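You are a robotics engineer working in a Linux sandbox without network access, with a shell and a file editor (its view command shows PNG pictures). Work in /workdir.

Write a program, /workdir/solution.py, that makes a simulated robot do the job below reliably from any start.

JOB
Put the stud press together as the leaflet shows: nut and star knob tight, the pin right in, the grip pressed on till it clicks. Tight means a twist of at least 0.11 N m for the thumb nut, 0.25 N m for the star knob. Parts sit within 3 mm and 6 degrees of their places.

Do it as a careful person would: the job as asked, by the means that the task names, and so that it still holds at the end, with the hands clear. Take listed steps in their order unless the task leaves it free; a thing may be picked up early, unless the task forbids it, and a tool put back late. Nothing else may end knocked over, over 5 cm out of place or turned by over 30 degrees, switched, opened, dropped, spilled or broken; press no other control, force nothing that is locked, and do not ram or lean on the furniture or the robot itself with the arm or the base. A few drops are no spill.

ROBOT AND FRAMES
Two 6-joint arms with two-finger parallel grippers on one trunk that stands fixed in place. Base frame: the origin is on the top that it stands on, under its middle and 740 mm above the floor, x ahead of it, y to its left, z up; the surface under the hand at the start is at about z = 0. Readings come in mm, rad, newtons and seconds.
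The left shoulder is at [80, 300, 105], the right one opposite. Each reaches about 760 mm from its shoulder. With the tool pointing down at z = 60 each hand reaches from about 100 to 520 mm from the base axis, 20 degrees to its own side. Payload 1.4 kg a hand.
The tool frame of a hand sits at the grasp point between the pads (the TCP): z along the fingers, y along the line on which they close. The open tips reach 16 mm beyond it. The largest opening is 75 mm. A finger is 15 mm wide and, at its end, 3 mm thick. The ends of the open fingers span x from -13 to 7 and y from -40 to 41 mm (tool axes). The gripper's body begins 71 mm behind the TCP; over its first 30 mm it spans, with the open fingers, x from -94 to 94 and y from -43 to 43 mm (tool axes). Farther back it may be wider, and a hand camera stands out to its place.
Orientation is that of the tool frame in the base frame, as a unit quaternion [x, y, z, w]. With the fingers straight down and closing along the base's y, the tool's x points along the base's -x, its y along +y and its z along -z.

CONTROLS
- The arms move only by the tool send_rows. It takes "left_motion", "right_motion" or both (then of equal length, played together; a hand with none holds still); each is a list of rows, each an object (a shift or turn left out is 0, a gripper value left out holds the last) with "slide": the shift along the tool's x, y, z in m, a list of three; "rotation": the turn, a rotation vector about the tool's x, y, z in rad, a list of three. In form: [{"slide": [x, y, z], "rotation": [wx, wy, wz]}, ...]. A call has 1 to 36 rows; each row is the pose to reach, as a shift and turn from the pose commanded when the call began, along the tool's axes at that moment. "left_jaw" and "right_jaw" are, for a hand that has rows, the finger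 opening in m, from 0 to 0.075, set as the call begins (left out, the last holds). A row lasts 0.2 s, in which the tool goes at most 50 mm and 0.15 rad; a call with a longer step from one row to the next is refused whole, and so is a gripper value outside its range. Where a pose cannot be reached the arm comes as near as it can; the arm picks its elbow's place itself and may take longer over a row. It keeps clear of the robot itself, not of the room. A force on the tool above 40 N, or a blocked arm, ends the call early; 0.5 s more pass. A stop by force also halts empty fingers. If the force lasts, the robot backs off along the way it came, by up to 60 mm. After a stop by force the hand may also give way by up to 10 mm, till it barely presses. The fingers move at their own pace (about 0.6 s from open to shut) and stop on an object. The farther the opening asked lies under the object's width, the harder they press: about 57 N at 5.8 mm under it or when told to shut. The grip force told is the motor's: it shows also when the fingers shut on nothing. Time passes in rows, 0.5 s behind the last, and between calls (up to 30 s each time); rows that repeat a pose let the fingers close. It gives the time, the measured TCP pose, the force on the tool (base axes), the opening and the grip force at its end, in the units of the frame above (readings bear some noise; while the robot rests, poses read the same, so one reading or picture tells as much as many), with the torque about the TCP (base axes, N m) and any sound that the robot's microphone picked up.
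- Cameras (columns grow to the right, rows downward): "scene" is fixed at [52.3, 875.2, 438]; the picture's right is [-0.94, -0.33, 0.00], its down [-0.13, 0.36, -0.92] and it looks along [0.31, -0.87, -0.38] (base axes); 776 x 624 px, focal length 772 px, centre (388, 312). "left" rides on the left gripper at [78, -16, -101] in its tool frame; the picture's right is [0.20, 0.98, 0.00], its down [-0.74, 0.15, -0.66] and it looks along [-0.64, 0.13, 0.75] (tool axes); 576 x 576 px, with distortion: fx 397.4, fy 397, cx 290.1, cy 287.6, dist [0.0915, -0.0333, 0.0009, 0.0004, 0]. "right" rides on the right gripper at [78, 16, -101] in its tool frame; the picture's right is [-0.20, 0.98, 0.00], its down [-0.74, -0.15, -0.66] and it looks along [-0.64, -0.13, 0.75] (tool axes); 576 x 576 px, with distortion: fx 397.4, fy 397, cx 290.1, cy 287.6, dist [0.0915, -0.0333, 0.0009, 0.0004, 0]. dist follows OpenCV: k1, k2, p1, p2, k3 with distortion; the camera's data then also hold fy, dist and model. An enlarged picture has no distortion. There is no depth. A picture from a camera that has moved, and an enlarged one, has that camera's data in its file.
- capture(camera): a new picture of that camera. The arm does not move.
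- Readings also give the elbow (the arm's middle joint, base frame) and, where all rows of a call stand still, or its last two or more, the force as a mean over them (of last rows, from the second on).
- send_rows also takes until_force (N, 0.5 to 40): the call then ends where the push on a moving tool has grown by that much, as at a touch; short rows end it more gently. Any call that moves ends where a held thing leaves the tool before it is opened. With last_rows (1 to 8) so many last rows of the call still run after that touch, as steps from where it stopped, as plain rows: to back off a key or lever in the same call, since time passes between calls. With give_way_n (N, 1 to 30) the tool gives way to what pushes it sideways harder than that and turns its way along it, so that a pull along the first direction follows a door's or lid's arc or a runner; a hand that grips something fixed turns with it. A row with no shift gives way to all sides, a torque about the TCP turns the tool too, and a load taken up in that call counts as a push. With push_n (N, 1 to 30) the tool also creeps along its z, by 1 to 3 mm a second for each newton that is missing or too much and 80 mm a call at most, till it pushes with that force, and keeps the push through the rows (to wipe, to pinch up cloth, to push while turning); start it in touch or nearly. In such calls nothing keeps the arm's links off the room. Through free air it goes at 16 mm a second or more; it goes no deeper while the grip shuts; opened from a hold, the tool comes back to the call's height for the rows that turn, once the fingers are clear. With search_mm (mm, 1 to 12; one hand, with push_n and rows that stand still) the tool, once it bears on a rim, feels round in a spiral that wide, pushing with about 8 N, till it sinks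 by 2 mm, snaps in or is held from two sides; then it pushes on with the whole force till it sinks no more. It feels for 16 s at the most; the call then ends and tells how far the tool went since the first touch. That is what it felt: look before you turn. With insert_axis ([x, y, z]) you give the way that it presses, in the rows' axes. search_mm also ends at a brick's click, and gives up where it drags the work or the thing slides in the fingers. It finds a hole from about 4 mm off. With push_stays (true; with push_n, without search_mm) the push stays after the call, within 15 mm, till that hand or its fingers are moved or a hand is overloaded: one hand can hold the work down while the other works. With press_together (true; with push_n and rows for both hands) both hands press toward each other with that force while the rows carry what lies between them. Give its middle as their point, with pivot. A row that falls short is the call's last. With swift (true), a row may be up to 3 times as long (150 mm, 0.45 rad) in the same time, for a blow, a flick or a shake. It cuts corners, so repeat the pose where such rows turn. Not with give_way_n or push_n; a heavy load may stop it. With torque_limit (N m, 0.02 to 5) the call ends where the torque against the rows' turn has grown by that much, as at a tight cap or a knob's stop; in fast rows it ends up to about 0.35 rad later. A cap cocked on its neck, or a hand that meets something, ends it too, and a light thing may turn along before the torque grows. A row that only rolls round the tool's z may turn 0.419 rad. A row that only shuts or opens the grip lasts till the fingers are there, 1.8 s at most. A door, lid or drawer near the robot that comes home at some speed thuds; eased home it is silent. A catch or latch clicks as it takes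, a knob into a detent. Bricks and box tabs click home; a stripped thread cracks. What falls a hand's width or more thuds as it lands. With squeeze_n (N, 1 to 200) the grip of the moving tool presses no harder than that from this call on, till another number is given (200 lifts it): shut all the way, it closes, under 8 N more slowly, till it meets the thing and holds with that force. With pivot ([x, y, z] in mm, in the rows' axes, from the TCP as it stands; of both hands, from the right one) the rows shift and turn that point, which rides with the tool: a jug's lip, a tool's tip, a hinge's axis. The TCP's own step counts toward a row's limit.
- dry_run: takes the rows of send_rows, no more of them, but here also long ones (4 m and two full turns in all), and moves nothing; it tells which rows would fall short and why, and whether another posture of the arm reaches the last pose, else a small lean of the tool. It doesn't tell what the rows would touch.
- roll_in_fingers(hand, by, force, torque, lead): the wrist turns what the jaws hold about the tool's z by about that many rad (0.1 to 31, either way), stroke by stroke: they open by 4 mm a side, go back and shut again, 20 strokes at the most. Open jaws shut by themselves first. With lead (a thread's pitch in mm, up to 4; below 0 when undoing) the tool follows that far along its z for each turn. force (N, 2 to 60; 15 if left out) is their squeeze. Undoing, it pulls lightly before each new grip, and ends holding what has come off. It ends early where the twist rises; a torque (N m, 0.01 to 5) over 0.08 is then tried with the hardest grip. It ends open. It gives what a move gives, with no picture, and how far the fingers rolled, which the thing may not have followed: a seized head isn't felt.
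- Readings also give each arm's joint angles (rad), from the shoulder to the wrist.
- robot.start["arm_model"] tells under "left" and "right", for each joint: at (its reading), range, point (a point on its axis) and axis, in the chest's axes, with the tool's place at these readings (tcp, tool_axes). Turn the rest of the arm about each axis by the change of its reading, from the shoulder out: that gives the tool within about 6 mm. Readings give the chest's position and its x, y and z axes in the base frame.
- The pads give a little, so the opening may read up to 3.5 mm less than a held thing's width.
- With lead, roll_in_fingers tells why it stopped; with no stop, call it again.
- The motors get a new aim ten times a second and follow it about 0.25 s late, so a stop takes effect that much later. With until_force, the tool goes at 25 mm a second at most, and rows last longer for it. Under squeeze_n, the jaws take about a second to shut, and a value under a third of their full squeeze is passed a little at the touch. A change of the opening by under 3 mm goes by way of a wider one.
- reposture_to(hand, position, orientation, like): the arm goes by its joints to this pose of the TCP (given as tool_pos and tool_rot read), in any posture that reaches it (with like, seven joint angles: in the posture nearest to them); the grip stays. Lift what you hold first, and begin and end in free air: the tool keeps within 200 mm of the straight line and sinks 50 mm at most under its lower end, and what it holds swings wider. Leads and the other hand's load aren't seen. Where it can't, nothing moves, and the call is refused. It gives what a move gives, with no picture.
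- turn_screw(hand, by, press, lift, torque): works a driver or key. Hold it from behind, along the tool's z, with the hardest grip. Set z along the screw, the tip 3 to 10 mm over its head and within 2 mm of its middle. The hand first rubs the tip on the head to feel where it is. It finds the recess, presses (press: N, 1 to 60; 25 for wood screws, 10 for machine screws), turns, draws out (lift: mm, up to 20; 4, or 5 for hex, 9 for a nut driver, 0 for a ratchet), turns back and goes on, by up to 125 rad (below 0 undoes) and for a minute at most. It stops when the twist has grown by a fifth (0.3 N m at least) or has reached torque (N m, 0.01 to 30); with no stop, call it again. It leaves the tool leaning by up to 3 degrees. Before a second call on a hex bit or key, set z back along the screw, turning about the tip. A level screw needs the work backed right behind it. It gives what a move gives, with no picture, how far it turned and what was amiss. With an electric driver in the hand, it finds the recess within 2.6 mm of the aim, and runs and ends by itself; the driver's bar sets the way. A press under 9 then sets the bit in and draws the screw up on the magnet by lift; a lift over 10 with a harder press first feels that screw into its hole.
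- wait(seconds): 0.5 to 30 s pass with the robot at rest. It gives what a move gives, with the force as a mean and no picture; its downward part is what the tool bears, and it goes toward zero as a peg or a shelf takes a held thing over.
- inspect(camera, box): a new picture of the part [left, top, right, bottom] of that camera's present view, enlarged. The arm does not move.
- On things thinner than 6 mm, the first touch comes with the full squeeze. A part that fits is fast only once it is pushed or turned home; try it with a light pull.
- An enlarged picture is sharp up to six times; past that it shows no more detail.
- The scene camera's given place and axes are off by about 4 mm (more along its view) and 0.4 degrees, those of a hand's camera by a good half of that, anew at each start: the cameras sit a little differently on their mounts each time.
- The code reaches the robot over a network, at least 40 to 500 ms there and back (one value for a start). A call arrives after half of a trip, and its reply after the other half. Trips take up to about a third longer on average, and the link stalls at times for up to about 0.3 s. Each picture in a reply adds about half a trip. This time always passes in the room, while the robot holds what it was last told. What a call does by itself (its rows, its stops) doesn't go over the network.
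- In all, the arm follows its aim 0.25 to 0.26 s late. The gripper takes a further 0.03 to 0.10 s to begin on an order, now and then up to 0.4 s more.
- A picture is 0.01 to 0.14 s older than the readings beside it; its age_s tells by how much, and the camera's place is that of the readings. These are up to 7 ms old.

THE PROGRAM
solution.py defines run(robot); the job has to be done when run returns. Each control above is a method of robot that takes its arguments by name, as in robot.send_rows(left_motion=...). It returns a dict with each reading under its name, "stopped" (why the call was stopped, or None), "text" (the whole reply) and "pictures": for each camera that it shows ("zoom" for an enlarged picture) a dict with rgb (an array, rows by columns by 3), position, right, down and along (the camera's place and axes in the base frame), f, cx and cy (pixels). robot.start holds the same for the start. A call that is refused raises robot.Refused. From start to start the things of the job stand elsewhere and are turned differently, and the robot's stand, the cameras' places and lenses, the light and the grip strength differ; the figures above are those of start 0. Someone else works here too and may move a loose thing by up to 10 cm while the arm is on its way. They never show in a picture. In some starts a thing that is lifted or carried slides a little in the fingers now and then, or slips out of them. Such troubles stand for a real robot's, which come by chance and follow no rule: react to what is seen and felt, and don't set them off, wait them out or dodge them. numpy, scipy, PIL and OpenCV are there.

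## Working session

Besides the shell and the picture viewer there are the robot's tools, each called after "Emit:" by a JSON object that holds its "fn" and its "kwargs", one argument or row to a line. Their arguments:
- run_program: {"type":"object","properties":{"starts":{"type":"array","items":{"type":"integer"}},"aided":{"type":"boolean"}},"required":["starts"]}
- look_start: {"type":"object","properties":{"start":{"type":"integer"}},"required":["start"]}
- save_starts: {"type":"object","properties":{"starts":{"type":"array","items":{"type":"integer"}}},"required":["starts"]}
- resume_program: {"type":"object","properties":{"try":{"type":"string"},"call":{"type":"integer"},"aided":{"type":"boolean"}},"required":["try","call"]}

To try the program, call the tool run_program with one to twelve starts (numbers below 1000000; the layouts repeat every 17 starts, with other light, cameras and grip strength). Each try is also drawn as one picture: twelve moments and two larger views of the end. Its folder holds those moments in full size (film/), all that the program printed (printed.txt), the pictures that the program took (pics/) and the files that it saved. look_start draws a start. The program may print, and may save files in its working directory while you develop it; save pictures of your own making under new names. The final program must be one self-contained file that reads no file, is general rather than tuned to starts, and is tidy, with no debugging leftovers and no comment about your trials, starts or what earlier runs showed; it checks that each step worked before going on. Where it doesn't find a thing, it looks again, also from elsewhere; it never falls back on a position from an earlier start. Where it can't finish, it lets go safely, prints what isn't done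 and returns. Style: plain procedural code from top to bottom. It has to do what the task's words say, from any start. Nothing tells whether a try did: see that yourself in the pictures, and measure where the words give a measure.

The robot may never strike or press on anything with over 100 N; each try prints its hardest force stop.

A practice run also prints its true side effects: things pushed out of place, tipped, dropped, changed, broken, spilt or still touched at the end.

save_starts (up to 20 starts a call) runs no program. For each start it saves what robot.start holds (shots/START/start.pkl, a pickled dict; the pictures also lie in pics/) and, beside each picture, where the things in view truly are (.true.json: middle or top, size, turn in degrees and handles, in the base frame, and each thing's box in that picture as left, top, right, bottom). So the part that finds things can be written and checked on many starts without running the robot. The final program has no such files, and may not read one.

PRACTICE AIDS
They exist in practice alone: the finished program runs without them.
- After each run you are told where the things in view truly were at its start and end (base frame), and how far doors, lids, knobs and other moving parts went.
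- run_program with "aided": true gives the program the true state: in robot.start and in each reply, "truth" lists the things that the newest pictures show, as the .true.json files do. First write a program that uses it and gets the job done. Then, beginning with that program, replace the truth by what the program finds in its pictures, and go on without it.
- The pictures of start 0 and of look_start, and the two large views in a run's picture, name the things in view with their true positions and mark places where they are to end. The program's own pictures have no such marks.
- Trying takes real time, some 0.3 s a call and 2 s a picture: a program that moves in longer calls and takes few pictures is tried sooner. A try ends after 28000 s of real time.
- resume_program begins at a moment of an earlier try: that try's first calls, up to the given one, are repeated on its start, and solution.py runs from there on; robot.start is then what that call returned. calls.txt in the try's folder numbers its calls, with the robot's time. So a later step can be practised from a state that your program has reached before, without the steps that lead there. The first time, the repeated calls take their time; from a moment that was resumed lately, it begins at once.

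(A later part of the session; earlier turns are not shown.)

```bash
cd /workdir && cat src/09_finding.py src/10_looking.py
```

```text
# ---------------------------------------------------------------- finding things

GRID, SURE = 3.0, 0.65
WORKSPACE = np.array([[-60, -520, 0], [620, 560, 165]])


def colour_map(cell, view):
    """Which of the known colours each pixel has; what the hands hide is unseen."""
    if view.colours is not None:
        return view.colours
    tint = tints(view.rgb, 1.0)
    red, blue = np.moveaxis(tint[..., :2] - cell.bench[view.camera], -1, 0)
    hue, strength = np.arctan2(blue, red) / DEG, np.hypot(red, blue)
    dark = tint[..., 2] < np.median(np.r_[tint[strength < 0.06, 2], 4.7]) - 0.75
    colours = np.select([(strength < 0.09) & dark, strength < 0.09, abs(hue) > 150, hue > 92, hue > 28,
                         (hue > 0) | (red > 0.62) & (hue > -25), hue > -47], [UNSEEN, BENCH, UNSEEN, BLUE, GREY, RED, WOOD], BRASS)
    size = len(colours) // 8
    rays = sight_lines(view, np.indices((size, size)).T * 8 + 3.5)
    free = unblocked(view, apply(view.pose, 500 * rays), view.screens, -1).reshape(size, size).astype(np.uint8)
    view.colours = colours.astype(np.uint8) * np.kron(cv2.erode(free, np.ones((3, 3))), np.ones((8, 8), np.uint8))
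    return view.colours


def count_colours(views, maps, points):
    """For each point, how many views show each colour in its direction."""
    counts = np.zeros((len(points), 7), np.uint8)
    for view, colours in zip(views, maps):
        local = (points - view.pose[:3, 3]) @ view.pose[:3, :3]
        ahead = np.flatnonzero(np.maximum(abs(local[:, 0]), abs(local[:, 1])) < 0.72 * local[:, 2])
        column, row = np.clip(np.rint(project(view, points[ahead])).astype(int), -1, len(colours)).T + 1
        counts[ahead, np.pad(colours, 1)[row, column]] += 1
    return counts


def colour_volume(cell, views, region):
    """For each cell of a region, the share of the views that show each colour there."""
    maps = [colour_map(cell, view) for view in views]
    plain = [cv2.erode((colours == BENCH).astype(np.uint8), np.ones((11, 11))) for colours in maps]
    size = np.ceil((region[1] - region[0]) / (3 * GRID)).astype(int)
    coarse = region[0] + (np.indices(size).reshape(3, -1).T + 0.5) * 3 * GRID
    doubtful = (count_colours(views, plain, coarse)[:, BENCH] < 4) & count_colours(views, maps, coarse)[:, GREY:].any(axis=1)
    cells = np.argwhere(np.kron(doubtful.reshape(size), np.ones((3, 3, 3), bool)))
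    counts = count_colours(views, maps, region[0] + (cells + 0.5) * GRID)
    shares = np.zeros((7, *3 * size), np.float16)
    shares[BENCH] = 1
    shares[:, *cells.T] = counts.T / (counts[:, BENCH:].sum(axis=1) + 1.0)
    return Record(corner=region[0], shares=shares)


def values_at(volume, field, points):
    cells = np.clip((points - volume.corner) / GRID, 0, np.array(field.shape) - 1).astype(int)
    return field[cells[..., 0], cells[..., 1], cells[..., 2]]


def unexplained(things, points, margin):
    """Which points lie farther than the margin from all of these things."""
    free = np.ones(len(points), bool)
    for thing in things:
        free &= distance_to(thing.shape.solids, apply(inverse(thing.pose), points), margin) >= margin
    return free


def colour_field(cell, volume, thing):
    """High where the volume holds something of the thing's colour that is neither bulky nor another known thing."""
    shares = volume.shares
    doubt = {RED: 5.0, WOOD: 4.0, GREY: 1.5}.get(thing.colour, 1.0)
    field = np.maximum(shares[thing.colour].astype(np.float32) - doubt * shares[BENCH], -0.2)
    if thing.colour == GREY:
        bulky = (shares[BENCH, :, :, 0] < 0.1) & (ndimage.uniform_filter(shares[RED, :, :, 0].astype(float), 15) < 0.55)
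        bulky = ndimage.binary_opening(ndimage.binary_closing(bulky, iterations=2), np.ones((19, 19)))
        field[ndimage.binary_dilation(bulky, iterations=4)] *= 0.3
    cells = np.argwhere(field > 0)
    taken = ~unexplained(standing_things(cell, [thing.name]), volume.corner + (cells + 0.5) * GRID, 2.0)
    field[*cells[taken].T] = 0
    return field


def likely_poses(volume, field, thing, lifts, count):
    """The poses in which the thing best fills its colour's field and leaves it empty all round, with their scores."""
    shape = thing.shape

    def score(places, points=250):
        core, halo = [apply(places, cloud[:points]) for cloud in (shape.core, shape.halo)]
        around = np.maximum(values_at(volume, field, halo), 0) * (halo[..., 2] > 0)
        return values_at(volume, field, core).mean(axis=1) - 0.9 * around.mean(axis=1)

    step, trials = 2 if shape.radius > 35 else 1, []
    for rest in [shifted(rest, Z * lift) for rest in thing.rests for lift in lifts]:
        low, high = np.percentile(apply(rest, shape.core)[:, 2] - volume.corner[2], [10, 95]) // GRID
        layer = field[:, :, int(low):int(high) + 1].max(axis=2, initial=0) > 0.25
        layer = ndimage.maximum_filter(ndimage.minimum_filter(layer, 2), 4)
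        spots = volume.corner[:2] + (step * np.argwhere(layer[::step, ::step]) + 0.5) * GRID
        span = 2 * np.pi / (len(thing.turns) if abs(rest[2, 2]) > 0.99 else 1)
        for yaw in np.arange(0, span - 0.01, min(0.35, 9 / shape.radius)):
            places = pose(np.c_[spots, np.zeros(len(spots))]) @ (turn(Z, yaw) @ rest)
            trials.append(places[np.argsort(-score(places, 30))[:max(12, int(100 / span))]])
    trials, found = np.concatenate(trials), []
    trials = trials[np.argsort(-score(trials))]
    while len(trials) and len(found) < count:
        best = trials[0]
        axis = Z if len(thing.turns) > 1 else X
        apart = norm(apply(trials, shape.middle) - apply(best, shape.middle))
        alike = apart < 6 + 0.15 * shape.radius
        alike &= (angle_between(trials[:, :3, :3] @ axis, best[:3, :3] @ axis) < 0.5) & (trials[:, 2, :3] @ best[2, :3] > 0.95)
        crowded = sum(norm(apply(place, shape.middle) - apply(best, shape.middle)) < shape.radius for _, place in found) > 3
        trials = trials[~alike & ~(crowded & (apart < shape.radius))]
        for scatter in (3.0, 2.0, 1.0):
            steps = RANDOM.normal(size=(80, 6)) * scatter * np.array([1, 1, 0, 0, 0, 1.3 / shape.radius])
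            places = np.r_[[best], nudged(best @ pose(shape.middle), steps) @ pose(-shape.middle)]
            best = places[score(places).argmax()]
        found.append((score(best[None])[0], best))
    return found


def sights_of(cell, thing, views):
    """Each view with what may hide the thing in it."""
    others = [(other.shape, other.pose) for other in standing_things(cell, [thing.name])]
    return [(view, view.screens + others) for view in views]


def fit_resting(thing, place, sights, reaches):
    """Fits a thing as lying level and, if that leaves doubt, as lying anyhow. Gives the match and the pose."""
    level = fit_shape(thing.shape, place, sights, loose(4, 8, 0.3, 0.03), reaches)
    match = edge_match(thing.shape, level, sights)[0]
    if len(thing.rests) > 1 and 0.2 < match < 0.6:
        tilted = fit_shape(thing.shape, level, sights, loose(4, 8), reaches)
        return max((match, level), (edge_match(thing.shape, tilted, sights)[0] - 0.04, tilted), key=lambda pair: pair[0])
    return match, level


def colour_match(cell, thing, place, sights):
    """How much more the pictures show the thing's colour on it than round it."""
    on, around = [0.0], [0.0]
    surface, halo = apply(place, thing.shape.skin[::len(thing.shape.skin) // 150]), apply(place, thing.shape.halo[:200])
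    for view, screens in sights:
        behind = halo + 60 * unit(halo - view.pose[:3, 3])
        for found, points in ((on, surface), (around, behind)):
            points = points[unblocked(view, points, [(thing.shape, place), *screens])]
            colours = colour_map(cell, view)[*np.rint(project(view, points)).astype(int).T[::-1]]
            found += list(colours[colours != UNSEEN] == thing.colour)
    return np.mean(on) - np.mean(around)


def judge(cell, thing, place, views, reach):
    """Fits a thing near a guessed pose in the views that show it best. Gives how sure the find is, and the pose."""
    points = apply(place, thing.shape.skin[::len(thing.shape.skin) // 30])
    worth = [(unblocked(view, points, screens).mean() * view.focal[0] / norm(view.pose[:3, 3] - points[0]), k)
             for k, (view, screens) in enumerate(sights_of(cell, thing, views))]
    sights = sights_of(cell, thing, [views[k] for _, k in sorted(worth)[-6:]])
    match, place = fit_resting(thing, place, sights, (reach, reach / 2, 1.5))
    return match + 0.4 * min(colour_match(cell, thing, place, sights), 0.6), place


def holder_seats(cell, thing):
    """The poses that a part has in the block or on the rest."""
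    block, rest = cell.things["block"].pose, cell.things["rest"].pose
    if thing.name in ("die", "ram", "pin") and block is not None:
        return [block @ pose([x, 0, thing.lift]) for x in ([0] if thing.name == "ram" else [-45, 45])]
    if thing.name == "lever" and rest is not None:
        return [rest @ pose([-65, -27.5, 15.7]) @ turn(X, np.pi / 2)]
    if thing.name == "grip" and rest is not None:
        return [rest @ pose([-40 * way, 32, 22.3]) @ turn(Y, way * np.pi / 2) for way in (1, -1)]
    return []


def best_find(cell, thing, views, volume, levels):
    """How sure the best find of a thing is, and its pose. Its holder is looked at first, and counts for more."""
    reach = 8.0 if thing.shape.radius > 60 else 4.0
    seated = [judge(cell, thing, seat, views, reach) for seat in holder_seats(cell, thing)
              if unexplained([other for other in standing_things(cell, [thing.name]) if len(other.rests) > 1],
                             apply(seat, thing.shape.core), 0.1).mean() > 0.8]
    finds = [(0.0, None)] + [(sure + 0.15, place) for sure, place in seated]
    if max(sure for sure, _ in finds) < SURE:
        guesses = likely_poses(volume, colour_field(cell, volume, thing), thing, {*levels, thing.lift}, 14)
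        for filling, place in sorted(guesses, key=lambda guess: -guess[0]):
            if filling > max(0.08, (0.5 if max(sure for sure, _ in finds) < 0.74 else 0.95) * guesses[0][0]):
                finds.append(judge(cell, thing, place, views, reach))
    log('hunt', thing.name, *[(round(float(r[0]), 2), *apply(r[1], thing.shape.middle).astype(int).tolist(), round(float(r[1][2, 2]), 1)) for r in sorted(finds[1:], key=lambda r: -r[0])[:3]])  #DEV
    return max(finds, key=lambda find: find[0])


def hunt(cell, views, region, levels):
    """Looks in the views for the things whose places are not known, on surfaces of these heights; sure finds first."""
    volume = colour_volume(cell, views, region)
    for least in (SURE, 0.5):
        for thing in cell.things.values():
            if thing.pose is None:
                sure, place = best_find(cell, thing, views, volume, levels)
                thing.pose = place if sure > (least if len(thing.rests) > 1 else 0.5) else None
    return volume


def note_clutter(cell, volume):
    """Keeps, as points, whatever stands on the bench and is not one of the known things.

    What is tall is a leaflet that leans away from the robot, or the robot itself.
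    """
    solid = ndimage.binary_opening(volume.shares[BENCH] < 0.08, np.ones((3, 3, 1)))
    cells = np.argwhere(solid)
    solid[*cells[~unexplained(standing_things(cell), volume.corner + (cells + 0.5) * GRID, 22.0)].T] = False
    solid = np.logical_and.accumulate(ndimage.binary_opening(solid, np.ones((5, 5, 1))), axis=2)
    solid = np.pad(solid, ((0, 0), (0, 0), (0, 38)), "edge")
    for level in range(13, solid.shape[2]):
        solid[:, :, level] &= np.roll(solid[:, :, 0], (level - 13) // 3, axis=0)
    solid[:int((150 - volume.corner[0]) / GRID), :, 8:] = False
    cells = np.argwhere(solid & ~ndimage.binary_erosion(solid, border_value=1))[::2]
    cell.clutter = volume.corner + (cells + 0.5) * GRID
# ---------------------------------------------------------------- looking

# Postures of the left arm, in degrees, that look over its half of the bench from high above anything on it.
SURVEY = np.array([
    (17, -52, 101, 95, 27, -49), (46, 2, 85, 84, 46, -111), (26, -8, 87, 97, 34, -113), (-29, 26, 59, 87, 56, -96),
    (-43, -14, 93, 95, 48, -49), (-41, 4, 79, 94, 54, -5), (-57, -13, 80, 97, 9, -45), (-36, -23, 92, 97, -18, -110),
    (-6, -17, 84, 97, -5, -112), (-50, -6, 99, 29, 14, -113), (-45, 34, 22, 94, 12, -45), (-47, 7, 66, 96, -19, 21),
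    (-74, 4, 82, 97, -46, 100), (-46, 33, 27, 97, -6, 101), (-16, 5, 68, 97, -1, 110), (28, -27, 93, 97, 6, 104),
    (-14, -25, 102, 86, -31, 109), (-91, -44, 102, 92, -24, 93)]) * DEG


def look(cell, arm, points=None):
    """A picture from a hand's camera; with points, enlarged round them."""
    if points is None:
        picture = cell.robot.capture(camera=arm.name)["pictures"][arm.name]
    else:
        lens = cell.lenses[arm.name]
        lens.pose = camera_pose(arm, arm.joints)
        pixels, size = project(lens, points), lens.rgb.shape[0]
        half = np.clip(np.ptp(pixels, axis=0).max() / 2 + 18, size / 12, size / 2)
        middle = np.clip((pixels.min(axis=0) + pixels.max(axis=0)) / 2, half, size - half)
        corners = [int(round(v)) for v in (*(middle - half), *(middle + half))]
        picture = cell.robot.inspect(camera=arm.name, box=corners)["pictures"]["zoom"]
    view = hand_view(arm, picture)
    arm.joints, arm.tool = view.joints, true_chain(arm, view.joints)[0]
    if arm.holds:
        arm.holds.pose = arm.tool @ arm.grasp
    other = cell.arms[OTHER[arm.name]]
    view.screens = hand_pieces(cell, arm, arm.tool, arm.gap)[:3] + hand_pieces(cell, other, other.tool, other.gap)
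    return view


def viewpoint(cell, arm, points, screens, dislike):
    """Joint readings from which a hand's camera sees the points, or None. dislike rates the directions to the camera."""
    count, middle = 20000, points.mean(axis=0)
    away = RANDOM.uniform(175, 330, count) + 2 * norm(points - middle).max()
    spots = apply(arm.mount, unit(RANDOM.uniform([-0.3, -0.45, 1], [0.3, -0.3, 1], (count, 3))) * away[:, None])
    axes = Rotation.random(count, RANDOM).as_matrix()
    tools = pose(middle - (axes @ spots[..., None])[..., 0], axes)
    joints = joints_for(arm, tools)
    costs = dislike(unit((tools @ arm.mount)[:, :3, 3] - middle)) + away / 500 + norm((joints - arm.joints) * JOINT_LEVER) / 2500
    order = np.argsort(costs)
    order = order[joint_room(joints[order]) > 0.08]
    space, lens, other = surroundings(cell, arm), cell.lenses[arm.name], cell.arms[OTHER[arm.name]]
    links = arm_balls(cell, other, other.joints[None], other.gap)[0, -10:]
    screens, best = screens + hand_pieces(cell, other, other.tool, other.gap), (np.inf, None)
    for k in order[:700]:
        if costs[k] > best[0]:
            break
        if clearance(cell, space, arm, joints[k], arm.gap, load_of(arm))[0] < 20:
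            continue
        lens.pose = tools[k] @ arm.mount
        if (cdist(np.linspace(lens.pose[:3, 3], middle, 12), links[:, :3]) > links[:, 3]).all():
            seen = unblocked(lens, points, screens + hand_pieces(cell, arm, tools[k], arm.gap)[:3]).mean()
            if seen > 0.15 and costs[k] + 2 * (1 - seen) < best[0]:
                best = (costs[k] + 2 * (1 - seen), joints[k])
    return best[1]


def go_and_see(cell, arm, points, screens, dislike):
    """Takes a hand's camera to where it sees the points. Tells whether it got there."""
    for _ in range(2):
        joints = viewpoint(cell, arm, points, screens, dislike)
        route = None if joints is None else find_route(cell, arm, joints, arm.gap)
        if route is not None:
            travel(cell, arm, joints, route=route)
            return True
    return False


def unlike(views, place):
    """A rating of directions that favours looking at a place from another side than these views did."""
    taken = [unit(view.pose[:3, 3] - place) for view in views]
    return lambda ways: sum(1.5 * (ways @ way) ** 2 for way in taken) + abs(ways[:, 2] - 0.6)


def nearer_first(cell, place):
    return sorted(cell.arms.values(), key=lambda arm: (arm.holds is not None, norm(arm.foot[:3, 3] - place)))


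def look_round(cell, points, outline, count, screens, dislike=None):
    """Up to so many pictures of the points from different sides, by whichever hand can take them."""
    views, middle = [], points.mean(axis=0)
    for arm in nearer_first(cell, middle):
        while len(views) < count and not arm.stays:
            park(cell, cell.arms[OTHER[arm.name]])
            if not go_and_see(cell, arm, points, screens, dislike if dislike and not views else unlike(views, middle)):
                break
            views.append(look(cell, arm, outline))
    return views


def screens_for(cell, thing):
    return [(other.shape, other.pose) for other in standing_things(cell, [thing.name])]


def outline_of(thing):
    return apply(thing.pose, thing.shape.bounds)


def sample_points(thing, place):
    """A few points on a thing's upper surfaces."""
    points = apply(place, thing.shape.skin[::len(thing.shape.skin) // 60])
    return points[points[:, 2] > np.percentile(points[:, 2], 35)]


def survey(cell):
    """Pictures of the whole bench from both hands."""
    views = []
    for arm in cell.arms.values():
        side = SIDE[arm.name]
        for joints in SURVEY * [side, 1, 1, 1, side, side]:
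            if not arm.holds and clearance(cell, surroundings(cell, arm), arm, joints, arm.gap)[0] > 18:
                travel(cell, arm, joints, 4.0)
                views.append(look(cell, arm))
        park(cell, arm)
    return views


def search(cell, views):
    """Finds out from a survey which loose things still lie where they did, and where the others are."""
    for thing in standing_things(cell):
        if not thing.fitted and judge(cell, thing, thing.pose, views, 3.0)[0] < 0.5:
            thing.pose = None
    for thing in cell.things.values():
        thing.checked &= thing.pose is not None
    note_clutter(cell, hunt(cell, views, WORKSPACE, [0]))


def look_closely(cell, thing, count):
    """Fits a thing in enlarged pictures, a round one either way round. Tells whether it is there."""
    guesses, dislike = [thing.pose], None
    if len(thing.turns) == ROUND:
        guesses.append(thing.pose @ pose(2 * thing.shape.bounds.mean(axis=0)) @ turn(X, np.pi))
    if thing.shape.wire:
        guesses = max(guesses, key=lambda guess: guess[2, 2]) @ thing.turns[::3]
    if thing.name == "grip":
        dislike = lambda ways: -3 * abs(ways @ thing.pose[:3, 2])
    views = look_round(cell, sample_points(thing, thing.pose), outline_of(thing), count, screens_for(cell, thing), dislike)
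    sights = sights_of(cell, thing, views)
    match, place = max((fit_resting(thing, guess, sights, reaches) for guess in guesses
                        for reaches in ((4.0, 1.5, 0.8), (1.5, 0.8))), key=lambda find: find[0])
    log(' close', thing.name, len(views), 'match', match, difference(place, thing.pose) / [1, 1, 1, DEG, DEG, DEG], place[:3, 3])  #DEV
    show(cell, 'close', sights, thing, place)  #DEV
    if views:
        thing.pose, thing.match = place if match > 0.35 else None, match
    return thing.pose is not None


def locate(cell, thing):
    """Makes sure of where a thing is; if it is not there, looks the whole bench over."""
    for _ in range(3):
        if thing.pose is None:
            search(cell, survey(cell))
        if thing.pose is not None and (thing.checked or look_closely(cell, thing, 2 if thing.name in STEPS else 4)):
            thing.checked = True
            return
    raise Trouble(f"the {thing.name} is nowhere to be seen")
```

```bash
cd /workdir && cat src/11_planning.py src/12_handling.py
```

```text
# ---------------------------------------------------------------- the steps, and choosing grasps for them

def new_step(title, host, seat, way, depth, hands=HANDS, twist=0.0, pitch=0.0):
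    """A part's place on its host, the way out of it, and how far along that way it first meets the press.

    A part that is screwed on also has the twist to tighten it with and its thread's pitch.
    """
    return Record(title=title, host=host, seat=seat, way=way, depth=depth, hands=hands, twist=twist, pitch=pitch)


STEPS = {
    "die": new_step("the lower die in the base", "base", pose([BORE_X, 0, BED - 10]), Z, 10),
    "guide": new_step("the edge guide on its stud", "base", pose([STUD_X, 0, BED]), Z, 13),
    "nut": new_step("the thumb nut tight", "base", pose([STUD_X, 0, BED + 4]), Z, 9, twist=0.2, pitch=1.0),
    "head": new_step("the head on the column", "base", pose([0, 0, SHOULDER]), Z, 39.5),
    "knob": new_step("the star knob tight", "base", pose([0, 0, SHOULDER + HEAD_HEIGHT]), Z, 11, twist=0.4, pitch=1.25),
    "spring": new_step("the spring over the bore", "head", pose([BORE_X, 0, HEAD_HEIGHT]), Z, 0),
    "ram": new_step("the ram through the spring", "head", pose([BORE_X, 0, HEAD_HEIGHT - 74]), Z, 100),
    "lever": new_step("the lever in its fork", "head", pose([PIVOT_X, 0, PIVOT_Z]) @ turn(Y, -10.5 * DEG), Z, 24, ["right"]),
    "pin": new_step("the pin right in", "head", pose([PIVOT_X, 18.5, PIVOT_Z]) @ turn(X, np.pi / 2), -Y, 31, ["left"]),
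    "grip": new_step("the grip clicked on", "lever", pose([124.5, 0, 0]) @ turn(Y, np.pi / 2), X, 35.5),
}
HOVER, BACK = 18.0, 36.0
SPARE, LEAVE = 14.0, 8.0
REGRASP_COST = 3.0


def seat_of(cell, thing):
    """A part's place and the way out of it, in the base frame."""
    step = STEPS[thing.name]
    host = cell.things[step.host].pose
    return host @ step.seat, host[:3, :3] @ step.way


def off_seat(cell, thing):
    """How far a part is out of its place along the way, how far beside that line, and by what angle it is askew."""
    seat, way = seat_of(cell, thing)
    miss = difference(thing.pose, seat)
    askew = norm(miss[3:]) if len(thing.turns) == 1 else angle_between(thing.pose[:3, 2], seat[:3, 2])
    return miss[:3] @ way, norm(np.cross(miss[:3], way)), askew


def lift_for(cell, thing):
    """The shift that frees a lying part of the press, its holder or its neighbours."""
    out, beside, askew = off_seat(cell, thing)
    if out < STEPS[thing.name].depth + 5 and beside < 10 and askew < 0.5:
        return seat_of(cell, thing)[1] * (STEPS[thing.name].depth + HOVER - out)
    low, block = apply(thing.pose, thing.shape.corners)[:, 2].min(), cell.things["block"].pose
    by_block = block is not None and norm((block - thing.pose)[:2, 3]) < 90
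    return Z * (max(52 - low, 25) if by_block else 30)


def handling_costs(cell, arm, space, tools, gaps, lead):
    """What it costs to take or leave a part with each of these tool poses; infinite where it can't be done.

    The open hand comes and goes along its own axis, the shut one along the lead.
    """
    flat, gaps = tools.reshape(-1, 4, 4), np.broadcast_to(gaps, tools.shape[:-2]).ravel()
    costs, left = np.full(len(flat), np.inf), np.flatnonzero(apply(flat, box((-94, 8), (-43, 43), [-70]))[..., 2].min(axis=1) > 8)
    room, free = np.full(len(flat), np.inf), np.full(len(flat), np.inf)
    stages = [flat, flat @ pose(-BACK * Z), shifted(flat, lead)]
    for stage in stages:
        room[left] = np.minimum(room[left], joint_room(joints_for(arm, stage[left])))
        left = left[room[left] > 0.05]
    for stage, extra in zip(stages, (0, 2, 1)):
        for first in range(0, len(left), 300):
            rows = left[first:first + 300]
            free[rows] = np.minimum(free[rows], clearance(cell, space, arm, joints_for(arm, stage[rows]), gaps[rows]) - extra)
        left = left[free[left] > -0.3]
    costs[left] = 0.25 * np.maximum(6 - free[left], 0) + 6 * np.maximum(0.25 - room[left], 0)
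    return costs.reshape(tools.shape[:-2])


def seat_options(cell, arm, thing, grasps):
    """For each grasp and each way that the part may be turned in its place: the cost of fitting it, and the tool pose."""
    step, (seat, way) = STEPS[thing.name], seat_of(cell, thing)
    turns = turn(Z, np.arange(0, 360, 15) * DEG) if step.twist else thing.turns
    tools = seat @ turns @ inverse(grasps.poses)[:, None]
    costs = np.full(tools.shape[:2], np.inf)
    if arm.name in step.hands:
        space = surroundings(cell, arm, [thing.name], alone=True)
        costs = handling_costs(cell, arm, space, tools, grasps.widths[:, None] + LEAVE, way * (step.depth + HOVER))
    if step.twist:
        costs = np.mean([np.roll(costs, k, axis=1) for k in range(4)], axis=0)
    return costs + grasps.costs[:, None] + (1.5 if step.twist else 0.8) * angle_between(tools[..., :3, 2], -way) ** 2, tools


def lying_options(cell, arm, thing, grasps, places, lead):
    """For each lying pose and grasp: the cost of taking or leaving the part, turned in the best way, and the tool pose."""
    turns = thing.turns[::2] if len(thing.turns) == ROUND and len(places) * len(grasps.costs) > 500 else thing.turns
    tools = places[:, None, None] @ turns @ inverse(grasps.poses)[:, None]
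    level = abs(tools[..., 2, 1]) < 0.55
    gaps, costs = np.broadcast_to(grasps.widths[:, None] + SPARE, level.shape), np.full(level.shape, np.inf)
    costs[level] = handling_costs(cell, arm, surroundings(cell, arm, [thing.name], alone=True), tools[level], gaps[level], lead)
    costs += 6 * tools[..., 2, 1] ** 2 + 0.3 * angle_between(tools[..., :3, 2], -Z) ** 2 + 0.5 * grasps.costs[:, None]
    best = costs.argmin(axis=2)
    return costs.min(axis=2), tools[*np.indices(best.shape), best]


def free_places(cell, thing, count):
    """Poses in which the part could be put down on an empty stretch of the bench."""
    others = [apply(other.pose, other.shape.skin) for other in standing_things(cell, [thing.name])]
    taken = cKDTree(np.concatenate([cell.clutter, *others])[:, :2])
    now = thing.pose[2, :3] if len(thing.turns) == 1 else thing.pose[2, 2] * Z
    odds = np.array([3.0 if rest[2, 2] > 0.99 or rest[2, :3] @ now > 0.95 else 1.0 for rest in thing.rests])
    odds *= [rest[2, 2] < 0.99 or thing.name not in ("pin", "ram", "grip") for rest in thing.rests]
    places = []
    for k in RANDOM.choice(len(odds), count, p=odds / odds.sum()):
        spots = RANDOM.uniform([170, -400], [480, 400], (40, 2))
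        room = np.minimum(taken.query(spots)[0] - thing.shape.radius, 65)
        best = np.argmax(room - 0.06 * abs(spots[:, 1]))
        if room[best] > 15:
            places.append(pose([*spots[best], 0]) @ turn(Z, RANDOM.uniform(0, 2 * np.pi)) @ thing.rests[k])
    return np.array(places).reshape(-1, 4, 4)


def side_by_side(cell, giver, given, taken):
    """For each grasp of the giving hand, which grasps of the other leave room between the two."""
    def balls(arm, grasps, spare):
        pieces = hand_pieces(cell, arm, inverse(grasps.poses), grasps.widths + spare)
        return np.concatenate([placed_balls(frames, shape.balls[::2]) for shape, frames in pieces], axis=1)

    theirs, result = balls(cell.arms[OTHER[giver.name]], taken, SPARE), []
    for own in balls(giver, given, 0):
        away, nearest = cKDTree(own[:, :3]).query(theirs[..., :3], distance_upper_bound=70)
        result.append((away - np.r_[own[:, 3], 0][nearest] - theirs[..., 3]).min(axis=1) > 12)
    return np.array(result)


def make_plan(cell, thing, count):
    """For each hand and grasp, the cost of getting the part from there to its place.

    On the way it may be put down in so many trial places and, if it is long, be handed over.
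    """
    grasps, places = thing.grasps, free_places(cell, thing, count)
    values = {arm.name: seat_options(cell, arm, thing, grasps)[0].min(axis=1) for arm in cell.arms.values()}
    lying = {arm.name: lying_options(cell, arm, thing, grasps, places, 30 * Z)[0] for arm in cell.arms.values()}
    long = thing.shape.radius > 85
    if long and thing.pairs is None:
        thing.pairs = side_by_side(cell, cell.arms["left"], grasps, grasps)
    for _ in range(4):
        onward = REGRASP_COST + np.minimum(*[(lying[hand] + values[hand]).min(axis=1) for hand in HANDS])
        for hand in HANDS:
            values[hand] = np.minimum(values[hand], (lying[hand] + onward[:, None]).min(axis=0, initial=np.inf))
            if long:
                passed = np.where(thing.pairs if hand == "left" else thing.pairs.T, values[OTHER[hand]], np.inf)
                values[hand] = np.minimum(values[hand], passed.min(axis=1) + grasps.costs + REGRASP_COST)
    return Record(values=values, places=places, onward=onward, long=long)


def meeting_pose(cell, giver, grasp, width):
    """A pose of the held part, high in the air, at which the other hand can take it with this grasp; or None."""
    taker, count = cell.arms[OTHER[giver.name]], 6000
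    places = pose(RANDOM.uniform([220, -200, 150], [450, 200, 380], (count, 3)), Rotation.random(count, RANDOM).as_matrix())
    places = places @ pose(-giver.holds.shape.middle)
    stages, room = pose(np.outer([0, -BACK], Z)), np.full(count, np.inf)
    for arm, held in ((giver, giver.grasp), (taker, grasp)):
        for stage in stages:
            room = np.minimum(room, joint_room(joints_for(arm, places @ inverse(held) @ stage)))
            places, room = places[room > 0.1], room[room > 0.1]
    spaces = [surroundings(cell, arm, [giver.holds.name], alone=True) for arm in (giver, taker)]
    for place in places[np.argsort(-room)][:60]:
        giving, taking = joints_for(giver, place @ inverse(giver.grasp) @ stages), joints_for(taker, place @ inverse(grasp) @ stages)
        between = new_space(np.zeros((1, 3)), arm_balls(cell, giver, giving, giver.width + SPARE).reshape(-1, 4))
        if (clearance(cell, spaces[0], giver, giving, 75.0, load_of(giver)).min() > 21
                and clearance(cell, spaces[1], taker, taking, 75.0).min() > 21
                and clearance(cell, between, taker, taking, width + SPARE).min() > 6):
            return place
    return None
# ---------------------------------------------------------------- taking, passing on and putting down


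def held_screens(cell, without=None):
    return [(arm.holds.shape, arm.holds.pose) for arm in cell.arms.values() if arm.holds and arm.holds is not without]


def measure_grasp(cell, arm, views):
    """Finds how the part lies in the fingers; it may have slid or swung between the pads."""
    thing, axes = arm.holds, arm.tool[:3, :3]
    sights = [(view, screens + held_screens(cell, thing)) for view, screens in sights_of(cell, thing, views)]
    shifts, swings = ([2, 1, 2], [0.3, 4, 0.3]) if len(views) > 1 else ([1, 0.1, 1], [0.05, 3, 0.05])
    swings = axes * swings * DEG
    spread = np.block([[axes * shifts, np.cross(swings.T, (thing.pose - arm.tool)[:3, 3]).T], [np.zeros((3, 3)), swings]])
    match, place = refit(thing, sights, spread)
    log('  grasp', thing.name, len(views), 'match', match, difference(inverse(arm.tool) @ place, arm.grasp) / [1, 1, 1, DEG, DEG, DEG], 'gap', arm.gap)  #DEV
    show(cell, 'grasp', sights, thing, place)  #DEV
    if match > 0.25:
        arm.grasp, thing.pose = inverse(arm.tool) @ place, place


def take_hold(cell, arm, thing, grasp, width):
    """From in front of a part: makes sure that it is still there, goes in and shuts the fingers on it."""
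    giver = cell.arms[OTHER[arm.name]]
    settle(cell, arm, thing.pose @ inverse(grasp) @ pose(-BACK * Z), 1.5)
    views = [look(cell, each, outline_of(thing)) for each in (arm, giver) if each is arm or each.holds is thing]
    sights = sights_of(cell, thing, views)
    place = fit_shape(thing.shape, thing.pose, sights, loose(2, 1) if len(views) > 1 else loose(2, 1, 0.02, 0.01))
    match, length = edge_match(thing.shape, place, sights)
    log('  hover', thing.name, arm.name, 'match', match, length, difference(place, thing.pose) / [1, 1, 1, DEG, DEG, DEG])  #DEV
    show(cell, 'hover', sights, thing, place)  #DEV
    if match < 0.3 and length > 15:
        raise Trouble(f"the {thing.name} is no longer where it was")
    settle(cell, arm, place @ inverse(grasp) @ pose(-2 * Z), 1.0, 3)
    slide(cell, arm, place @ inverse(grasp))
    jaws(cell, arm, 0)
    log('  shut', arm.gap, 'of', width, arm.squeeze, difference(arm.tool, place @ inverse(grasp)) / [1, 1, 1, DEG, DEG, DEG])  #DEV
    if not max(width - 6, 0.1 * width) < arm.gap < width + 3:
        back_off(cell, arm, width + SPARE)
        raise Trouble(f"the fingers missed the {thing.name}")
    arm.holds, arm.grasp, arm.width = thing, grasp, width


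def back_off(cell, arm, gap):
    """Takes the strain off the hand, opens the fingers and draws the hand back along its axis."""
    tool = arm.tool
    aim = told_pose(arm, arm.motors)
    send(cell, arm, [*line(arm.aim, aim, 3.0), aim])
    arm.holds, arm.stays, arm.trim = None, False, np.zeros(6)
    jaws(cell, arm, gap)
    slide(cell, arm, tool @ pose(-BACK * Z))


def pick_up(cell, arm, thing, tool, width):
    lift = lift_for(cell, thing)
    park(cell, cell.arms[OTHER[arm.name]])
    travel(cell, arm, joints_for(arm, tool @ pose(-BACK * Z)), width + SPARE)
    thing.checked = False
    take_hold(cell, arm, thing, inverse(tool) @ thing.pose, width)
    goal = shifted(arm.tool, lift)
    slide(cell, arm, goal, 3.0)
    settle(cell, arm, goal, 2.5, 4)
    measure_grasp(cell, arm, [look(cell, arm, outline_of(thing))])


def put_down(cell, arm, tool):
    """Sets the held part on the bench, with the hand in about this pose."""
    place = tool @ arm.grasp
    park(cell, cell.arms[OTHER[arm.name]])
    travel(cell, arm, joints_for(arm, shifted(tool, 30 * Z)))
    settle(cell, arm, shifted(tool, 20 * Z), 1.5)
    measure_grasp(cell, arm, [look(cell, arm, outline_of(arm.holds))])
    settle(cell, arm, shifted(place, 5 * Z) @ inverse(arm.grasp), 1.0)
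    slide(cell, arm, shifted(place, -2 * Z) @ inverse(arm.grasp), 1.5)
    thing = arm.holds
    back_off(cell, arm, arm.width + SPARE)
    thing.pose = place


def hand_over(cell, giver, place, grasp, width):
    taker, thing = cell.arms[OTHER[giver.name]], giver.holds
    park(cell, taker)
    travel(cell, giver, joints_for(giver, place @ inverse(giver.grasp)))
    measure_grasp(cell, giver, [look(cell, giver, outline_of(thing))])
    settle(cell, giver, place @ inverse(giver.grasp), 2.0)
    travel(cell, taker, joints_for(taker, thing.pose @ inverse(grasp) @ pose(-BACK * Z)), width + SPARE)
    take_hold(cell, taker, thing, grasp, width)
    back_off(cell, giver, giver.width + SPARE)
    measure_grasp(cell, taker, [look(cell, arm, outline_of(thing)) for arm in (taker, giver)])


def holder_of(cell, thing):
    return next((arm for arm in cell.arms.values() if arm.holds is thing), None)


def present_grasp(arm):
    return Record(poses=arm.grasp[None], widths=np.array([arm.width]), costs=np.zeros(1))


def best_pick(cell, thing, plan):
    """The cheapest way to pick a lying part up: its cost, the move and the move's arguments."""
    options = []
    for arm in cell.arms.values():
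        if not arm.holds:
            costs, tools = lying_options(cell, arm, thing, thing.grasps, thing.pose[None], lift_for(cell, thing))
            k = np.argmin(costs[0] + plan.values[arm.name])
            options.append((costs[0, k] + plan.values[arm.name][k], pick_up, (arm, thing, tools[0, k], thing.grasps.widths[k])))
    return min(options, key=lambda option: option[0])


def best_carry(cell, arm, plan):
    """The cheapest thing to do with a held part: its cost, the move (None: fit it) and the move's arguments."""
    thing, held = arm.holds, present_grasp(arm)
    costs, tools = seat_options(cell, arm, thing, held)
    options = [(costs.min(), None, (arm, tools[0, costs.argmin()]))]
    if len(plan.places):
        costs, tools = lying_options(cell, arm, thing, held, plan.places, 30 * Z)
        k = np.argmin(costs[:, 0] + plan.onward)
        options.append((costs[k, 0] + plan.onward[k], put_down, (arm, tools[k, 0])))
    if plan.long:
        values = np.where(side_by_side(cell, arm, held, thing.grasps)[0], plan.values[OTHER[arm.name]] + REGRASP_COST, np.inf)
        for k in np.argsort(values)[:40]:
            grasp, width = thing.grasps.poses[k], thing.grasps.widths[k]
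            if values[k] < min(option[0] for option in options) and (place := meeting_pose(cell, arm, grasp, width)) is not None:
                options.append((values[k], hand_over, (arm, place, grasp, width)))
    return min(options, key=lambda option: option[0])


def fetch(cell, thing):
    """Gets a part into a grasp in which it can be fitted. Gives the arm, and the tool's pose with the part in place."""
    plan = make_plan(cell, thing, 0)
    for _ in range(9):
        arm = holder_of(cell, thing)
        if not arm:
            locate(cell, thing)
        for count in (24, 90, None):
            cost, move, arguments = best_carry(cell, arm, plan) if arm else best_pick(cell, thing, plan)
            if count is None or cost < (np.inf if len(plan.places) else 11 if plan.long else 7):
                break
            plan = make_plan(cell, thing, count)
        log(' plan', thing.name, cost, move and move.__name__, arguments[0].name, len(plan.places))  #DEV
        if not np.isfinite(cost):
            break
        if move is None:
            return arguments
        move(cell, *arguments)
    raise Trouble(f"no way was found to get the {thing.name} to its place")
```

```bash
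cd /workdir && cat src/13_assembling.py src/14_job.py w/devlog.py w/plan.py w/L w/ed.py w/off.py
```

```text
# ---------------------------------------------------------------- fitting parts

def anchor(cell, view, thing):
    """Corrects a view's pose so that the part's host lies in the picture where it is known to be."""
    host, axes = cell.things[STEPS[thing.name].host], view.pose[:3, :3]
    sights = [(view, view.screens + screens_for(cell, host) + held_screens(cell))]
    found = fit_shape(host.shape, host.pose, sights, block_diag(axes * [1, 1, 0.1], 0.01 * DEG * axes), (3.0, 1.5, 0.7))
    match, length = edge_match(host.shape, found, sights)
    log('   anchor', view.camera, match, length, (found - host.pose)[:3, 3])  #DEV
    if match > 0.25 and length > 40:
        view.pose = host.pose @ inverse(found) @ view.pose
    return view


def seat_views(cell, thing, arms, middle, reach=42.0):
    """Enlarged pictures round a point of the press from these hands, placed by the press itself."""
    return [anchor(cell, look(cell, arm, middle + reach * np.r_[np.eye(3), -np.eye(3)]), thing) for arm in arms]


def post_watcher(cell, arm, tools, mouth):
    """Brings the other hand's camera to watch from the side, clear of these tool poses. Gives the arms that can look."""
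    thing, watcher, way = arm.holds, cell.arms[OTHER[arm.name]], seat_of(cell, arm.holds)[1]
    if watcher.stays:
        return [arm, watcher]
    own = unit(np.cross(way, np.cross(camera_pose(arm, arm.joints)[:3, 3] - mouth, way)))
    points = mouth + np.outer(np.linspace(8, HOVER + 14, 40), way) + RANDOM.uniform(-7, 7, (40, 3))
    arm.booked = list(joints_for(arm, np.array(tools)))
    posted = go_and_see(cell, watcher, points, screens_for(cell, thing), lambda ways: 2 * (ways @ own) ** 2 + 2 * abs(ways @ way - 0.3))
    arm.booked = []
    return [arm, watcher] if posted else [arm]


def line_up(cell, arm, lookers, place, way):
    """Brings the held part to a pose just off the press, as the cameras see it, till it comes there truly."""
    for attempt in range(6):
        approach(cell, arm, place @ inverse(arm.grasp), way)
        if attempt % 2:
            measure_grasp(cell, arm, seat_views(cell, arm.holds, lookers, place[:3, 3]))
        miss = difference(place, arm.holds.pose)
        log('   line', miss / [1, 1, 1, DEG, DEG, DEG])  #DEV
        arm.trim += (0.9 if norm(miss[:3]) > 0.8 else 0.7) * (joints_for(arm, place @ inverse(arm.grasp)) - arm.joints)
        if attempt % 2 and norm(miss[:3]) < 0.8 and norm(miss[3:]) < 1.0 * DEG:
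            break


def feed_in(cell, arm, seat, way, mouth, scatter):
    """Tries the held part in a mouth so far out from its seat, and feeds it on while it goes. Gives how far it is out."""
    thing = arm.holds
    aside = np.cross(way, RANDOM.normal(size=3)) * scatter
    level = max(mouth - 3.5, -1.0)
    approach(cell, arm, shifted(seat, way * level + aside) @ inverse(arm.grasp), way)
    while True:
        miss = (thing.pose - seat)[:3, 3] - aside
        out = miss @ way
        log('   feed', level, out, difference(thing.pose, seat) / [1, 1, 1, DEG, DEG, DEG], aside, arm.force)  #DEV
        arm.trim += 0.4 * (joints_for(arm, shifted(arm.tool, out * way - miss)) - arm.joints)
        if level < -0.5 or out > level + (1.8 if out > mouth - 5 else 4.0):
            return out
        level = max(level - (4.0 if out > mouth - 5 else 7.0), -1.5)
        slide(cell, arm, shifted(seat, way * level + aside) @ inverse(arm.grasp), 2.5)


def insert(cell, arm, tool):
    """Carries the held part to the press and puts it into its place. Gives the arms whose cameras see it."""
    thing, seat = arm.holds, tool @ arm.grasp
    step, way = STEPS[thing.name], seat_of(cell, thing)[1]
    mouth, hover = seat[:3, 3] + way * step.depth, shifted(tool, way * (step.depth + HOVER))
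    park(cell, cell.arms[OTHER[arm.name]])
    travel(cell, arm, joints_for(arm, hover))
    settle(cell, arm, hover, 2.0)
    swept = [seat @ turn(Z, angle) @ inverse(arm.grasp) for angle in ((-0.8, -0.4, 0, 0.4) if step.twist else (0,))]
    lookers = post_watcher(cell, arm, swept + [tool @ pose(-BACK * Z)], mouth)
    measure_grasp(cell, arm, [look(cell, each, outline_of(thing)) for each in lookers])
    level = step.depth
    for attempt in range(18):
        if attempt % 3 == 0:
            line_up(cell, arm, lookers, shifted(seat, way * (level + 3.5)), way)
        out = feed_in(cell, arm, seat, way, level, min(0.12 * attempt, 0.7))
        if out < 1.5 or step.twist:
            return lookers
        level = out + 0.5 if out < level - 6 else level
    slide(cell, arm, hover)
    raise Trouble(f"the {thing.name} would not go in")


def tighten(cell, arm, lookers):
    thing, step = arm.holds, STEPS[arm.holds.name]
    seat, way = seat_of(cell, thing)
    measure_grasp(cell, arm, seat_views(cell, thing, lookers, seat[:3, 3] + 15 * way))
    log('  on thread', off_seat(cell, thing))
    place = pose(seat[:3, 3] + way * off_seat(cell, thing)[0]) @ turn(Z, rotvec(thing.pose)[2])
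    angles = np.arange(-120, 121, 4) * DEG
    joints = joints_for(arm, pose(seat[:3, 3], place[:3, :3]) @ turn(Z, angles) @ inverse(arm.grasp))
    fine = (joint_room(joints) > 0.04) & (clearance(cell, surroundings(cell, arm), arm, joints, arm.width + LEAVE) > -0.3)
    fine[30] = True
    stretch = ndimage.label(fine)[0]
    low, high = angles[stretch == stretch[30]][[0, -1]]
    if len(thing.turns) == 5:
        high = low + (high - low) // (72 * DEG) * 72 * DEG
    log('  strokes', low / DEG, high / DEG)
    start = 0.0
    for stroke in range(int(3 * 2 * np.pi / (high - low))):
        for angle in np.linspace(start, low, 3)[1:]:
            reply = trace(cell, arm, joints_for(arm, shifted(place, -3 * way) @ turn(Z, np.linspace(start, angle, int((start - angle) / 0.1) + 2)) @ inverse(arm.grasp)))
            start = angle
            log('   turn', stroke, angle / DEG, np.array(off_seat(cell, thing)), arm.force, arm.torque, arm.gap, arm.squeeze, (unchain(inverse(arm.foot) @ arm.aim) - arm.motors) / DEG)
        arm.holds = None
        jaws(cell, arm, arm.width + LEAVE - 2)
        if stroke % 3 == 0:
            inspect_seat(cell, thing, lookers)
            place[:3, 3] = seat[:3, 3] + way * off_seat(cell, thing)[0]
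        trace(cell, arm, joints_for(arm, place @ turn(Z, np.linspace(low, high, int((high - low) / 0.12) + 2)) @ inverse(arm.grasp)))
        jaws(cell, arm, 0, 10)
        arm.holds, start = thing, high


def inspect_seat(cell, thing, lookers):
    """Measures a part that was let go in its place."""
    sights = sights_of(cell, thing, seat_views(cell, thing, lookers, outline_of(thing).mean(axis=0), max(42.0, thing.shape.radius)))
    match, thing.pose = refit(thing, sights, loose(2, 4, 2, 1))
    log('  seated', thing.name, 'match', match, np.array(off_seat(cell, thing)) / [1, 1, DEG], difference(thing.pose, seat_of(cell, thing)[0]) / [1, 1, 1, DEG, DEG, DEG])  #DEV
    show(cell, 'seated', sights, thing, thing.pose)  #DEV
    return match


def fit_part(cell, thing):
    arm, tool = fetch(cell, thing)
    snapshot(cell, 'held ' + thing.name)  #DEV
    lookers = insert(cell, arm, tool)
    if STEPS[thing.name].twist:
        snapshot(cell, 'thread ' + thing.name)  #DEV
        tighten(cell, arm, lookers)
    back_off(cell, arm, arm.width + LEAVE)
    match, (out, beside, askew) = inspect_seat(cell, thing, lookers), off_seat(cell, thing)
    if match < 0.3 or np.hypot(out, beside) > 2.0 or askew > 5 * DEG:
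        raise Trouble(f"the {thing.name} does not sit right")
    thing.fitted = True
# ---------------------------------------------------------------- the job

def new_cell(robot):
    """All that is known of the robot and the bench."""
    start, shapes = robot.start, {**hand_shapes(), **press_shapes()}
    cell = Record(robot=robot, arms={hand: new_arm(start, hand) for hand in HANDS}, shapes=shapes, bench={},
                  lenses={hand: new_view(start["pictures"][hand], hand) for hand in HANDS},
                  things={name: new_thing(shapes, name) for name in THINGS}, clutter=np.zeros((1, 3)))
    take_readings(cell, start)
    return cell


def get_bearings(cell):
    """Calibrates the arms, finds the things and measures the press's base."""
    for arm in cell.arms.values():
        follow(cell, arm, np.array([[0, -0.2, 1.26, 1.6, 0, 0], PARK]), jaw=4)
    views = survey(cell)
    if not calibrate(cell, views):
        raise Trouble("the pictures of the bench do not agree")
    for view in views:
        arm = cell.arms[view.camera]
        view.screens = hand_pieces(cell, arm, true_chain(arm, view.joints)[0], view.gap)[:3]
    take_readings(cell, cell.robot.wait(seconds=0.5))
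    keep(cell, 'survey', views)  #DEV
    search(cell, views)
    locate(cell, cell.things["base"])
    cell.things["base"].fitted = True


def run(robot):
    cell = resumed(robot)  #DEV
    if not cell:
        cell = new_cell(Counted(robot))
        get_bearings(cell)
    for name in PLAN:
        thing = cell.things[name]
        for attempt in range(1):
            if not thing.fitted:
                snapshot(cell, 'before ' + name)  #DEV
                try:
                    fit_part(cell, thing)
                except Trouble as trouble:
                    log('TROUBLE', trouble)
                    print(trouble)
        if any(arm.holds for arm in cell.arms.values()) or name == 'head' and not thing.fitted:
            return
import os as _os, time as _time, pickle as _pickle
np.set_printoptions(precision=2, suppress=True, linewidth=220)
_LOG = open('log.txt', 'w') if '/runs/' in _os.getcwd() else None
_T0 = _time.time()
def log(*a):
    a = [f'{x:.2f}' if isinstance(x, (float, np.floating)) else x for x in a]
    print(f'[{_time.time()-_T0:.0f}]', *a, file=_LOG, flush=True)
def overlay(view, items, screens=(), crop=None, size=480, col=(0,255,255)):
    im = view.rgb[..., ::-1].copy(); o=np.zeros(2); k=size/im.shape[0]
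    if crop is not None:
        px=project(view,crop); h=np.ptp(px,axis=0).max()/2+10; c=(px.min(0)+px.max(0))/2; o=c-h; k=size/(2*h)
    else: o=o-.5+.5/k
    im=cv2.warpAffine(im,np.array([[k,0,-o[0]*k],[0,k,-o[1]*k]]),(size,size),flags=cv2.INTER_CUBIC)
    im=(255*(im/255)**.75).astype(np.uint8)
    for shape,place in items:
        e,out=seen_edges(view,shape,place,[s for s in list(screens)+list(items) if s[1] is not place])
        for p in np.round((project(view,apply(place,e[:,:3]))-o)*k).astype(int):
            if 0<=p[0]<size and 0<=p[1]<size: im[p[1]:p[1]+2,p[0]:p[0]+2]=col
    return im[::-1,::-1].copy() if view.camera!='scene' else im
_N=[0]
def show(cell, tag, sights, thing, place):
    if _LOG is None or not sights: return
    _N[0]+=1; ims=[]
    for view,screens in sights:
        items=[(thing.shape,place)]
        if tag in('grasp','seated') and thing.name in STEPS:
            h=cell.things[STEPS[thing.name].host]
            if h.pose is not None: items.append((h.shape,h.pose))
        ims.append(overlay(view,items,screens,size=576))
    cv2.imwrite(f'{_N[0]:03d}_{tag}_{thing.name}.jpg',np.hstack(ims)); log('      pic',_N[0])
    vs=[]
    for v,s in sights:
        w=Record(**v.__dict__); w.shades=w.colours=None; w.rgb=cv2.imencode('.png',v.rgb)[1]
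        names={id(x):n for n,x in cell.shapes.items()}; w.screens=[(names[id(a)],b) for a,b in s]; vs.append(w)
    _pickle.dump((thing.name,thing.pose,place,vs),open(f'{_N[0]:03d}.pkl','wb'))
class Counted:
    def __init__(s, robot, n=0): s.r=robot; s.n=n; s.start=robot.start; s.Refused=robot.Refused; s.t=0; s.f=open('replies.txt','w')
    def __getattr__(s, name):
        f=getattr(s.r,name)
        def call(**k):
            s.n+=1; r=f(**k); s.t=r.get('t',s.t)
            print('#',s.n,name,{a:(len(b) if 'motion' in a else b) for a,b in k.items()},'\n'+r['text'],file=s.f,flush=True)
            for l in r['text'].splitlines():
                if any(w in l.lower() for w in ('sound','heard','click','thud','crack','microphone')): log('SOUND',s.n,l)
            return r
        return call
def keep(cell, tag, views):
    robot,cell.robot=cell.robot,None
    _pickle.dump((cell,views,None,{}),open(f'{tag}.pkl','wb')); cell.robot=robot
def snapshot(cell, tag):
    robot=cell.robot; r=robot.wait(seconds=0.5); cell.robot=None
    _pickle.dump((robot.n,cell),open(f'snap_{robot.n}.pkl','wb')); cell.robot=robot
    open('/workdir/w/snaps.txt','a').write(f"{_os.getcwd()}/snap_{robot.n}.pkl {r['t']} {sum(r['left_tool_pos'])+sum(r['right_tool_pos'])}\n")
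    log('SNAP',tag,'call',robot.n,'t',r['t'],'cpu',_time.process_time())
def resumed(robot):
    S=robot.start
    if S['t']<1: return None
    rows=[l.split() for l in open('/workdir/w/snaps.txt')]
    f=min(rows,key=lambda r:abs(float(r[1])-S['t'])+abs(float(r[2])-sum(S['left_tool_pos'])-sum(S['right_tool_pos'])))
    n,cell=_pickle.load(open(f[0],'rb')); log('RESUMED',f,S['t']); cell.robot=Counted(robot,n); take_readings(cell,S)
    return cell
def record(arm):
    if _LOG: open('rec.txt','a').write(' '.join(map(str,[SIDE[arm.name],int(arm.holds is not None),*unchain(inverse(arm.foot)@arm.aim),*arm.motors,*arm.force,*arm.torque]))+'\n')
PLAN=["die","guide","nut","head","knob","spring","ram"]
#!/bin/bash
# L run from-pattern to-pattern : log excerpt
sed -n "/$2/,/$3/p" /workdir/runs/$1*/log.txt | grep -v -e ' pic ' ${X:+-e "$X"} | tr -s ' ' | sed 's/\[ /[/g; s/ \]/]/g' | cut -c1-${W:-150}
import glob
def sub(n,a,b):
    f=glob.glob(f'/workdir/src/{n:02d}_*.py')[0]
    s=open(f).read(); assert s.count(a)==1,(f,a,s.count(a)); open(f,'w').write(s.replace(a,b))
def func(n,name,text):
    """replace a top-level function (or append it)"""
    import re
    f=glob.glob(f'/workdir/src/{n:02d}_*.py')[0]; s=open(f).read()
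    m=re.search(r'^def '+name+r'\(.*?(?=\n\n\n\S|\Z)',s,re.S|re.M); text=text.strip('\n')
    if m is None: s=s.rstrip('\n')+'\n\n\n'+text
    elif text: s=s[:m.start()]+text+s[m.end():]
    else: s=s[:m.start()].rstrip('\n')+s[m.end():]
    open(f,'w').write(s.rstrip('\n')+'\n')
from s1 import *
import os
def shapes():
    f='/workdir/w/SH.pkl'
    if os.path.getmtime(f)<max(os.path.getmtime(x) for x in glob.glob('/workdir/src/0[56]*')): pickle.dump({**hand_shapes(),**press_shapes()},open(f,'wb'))
    return pickle.load(open(f,'rb'))
SH=shapes()
def pic(run,n):
    name,before,place,vs=pickle.load(open(glob.glob(f'/workdir/runs/{run}*/{n:03d}.pkl')[0],'rb'))
    for v in vs: v.rgb=cv2.imdecode(v.rgb,1); v.screens=[(SH[a],b) for a,b in v.screens]
    return name,before,place,[(v,v.screens) for v in vs]
```

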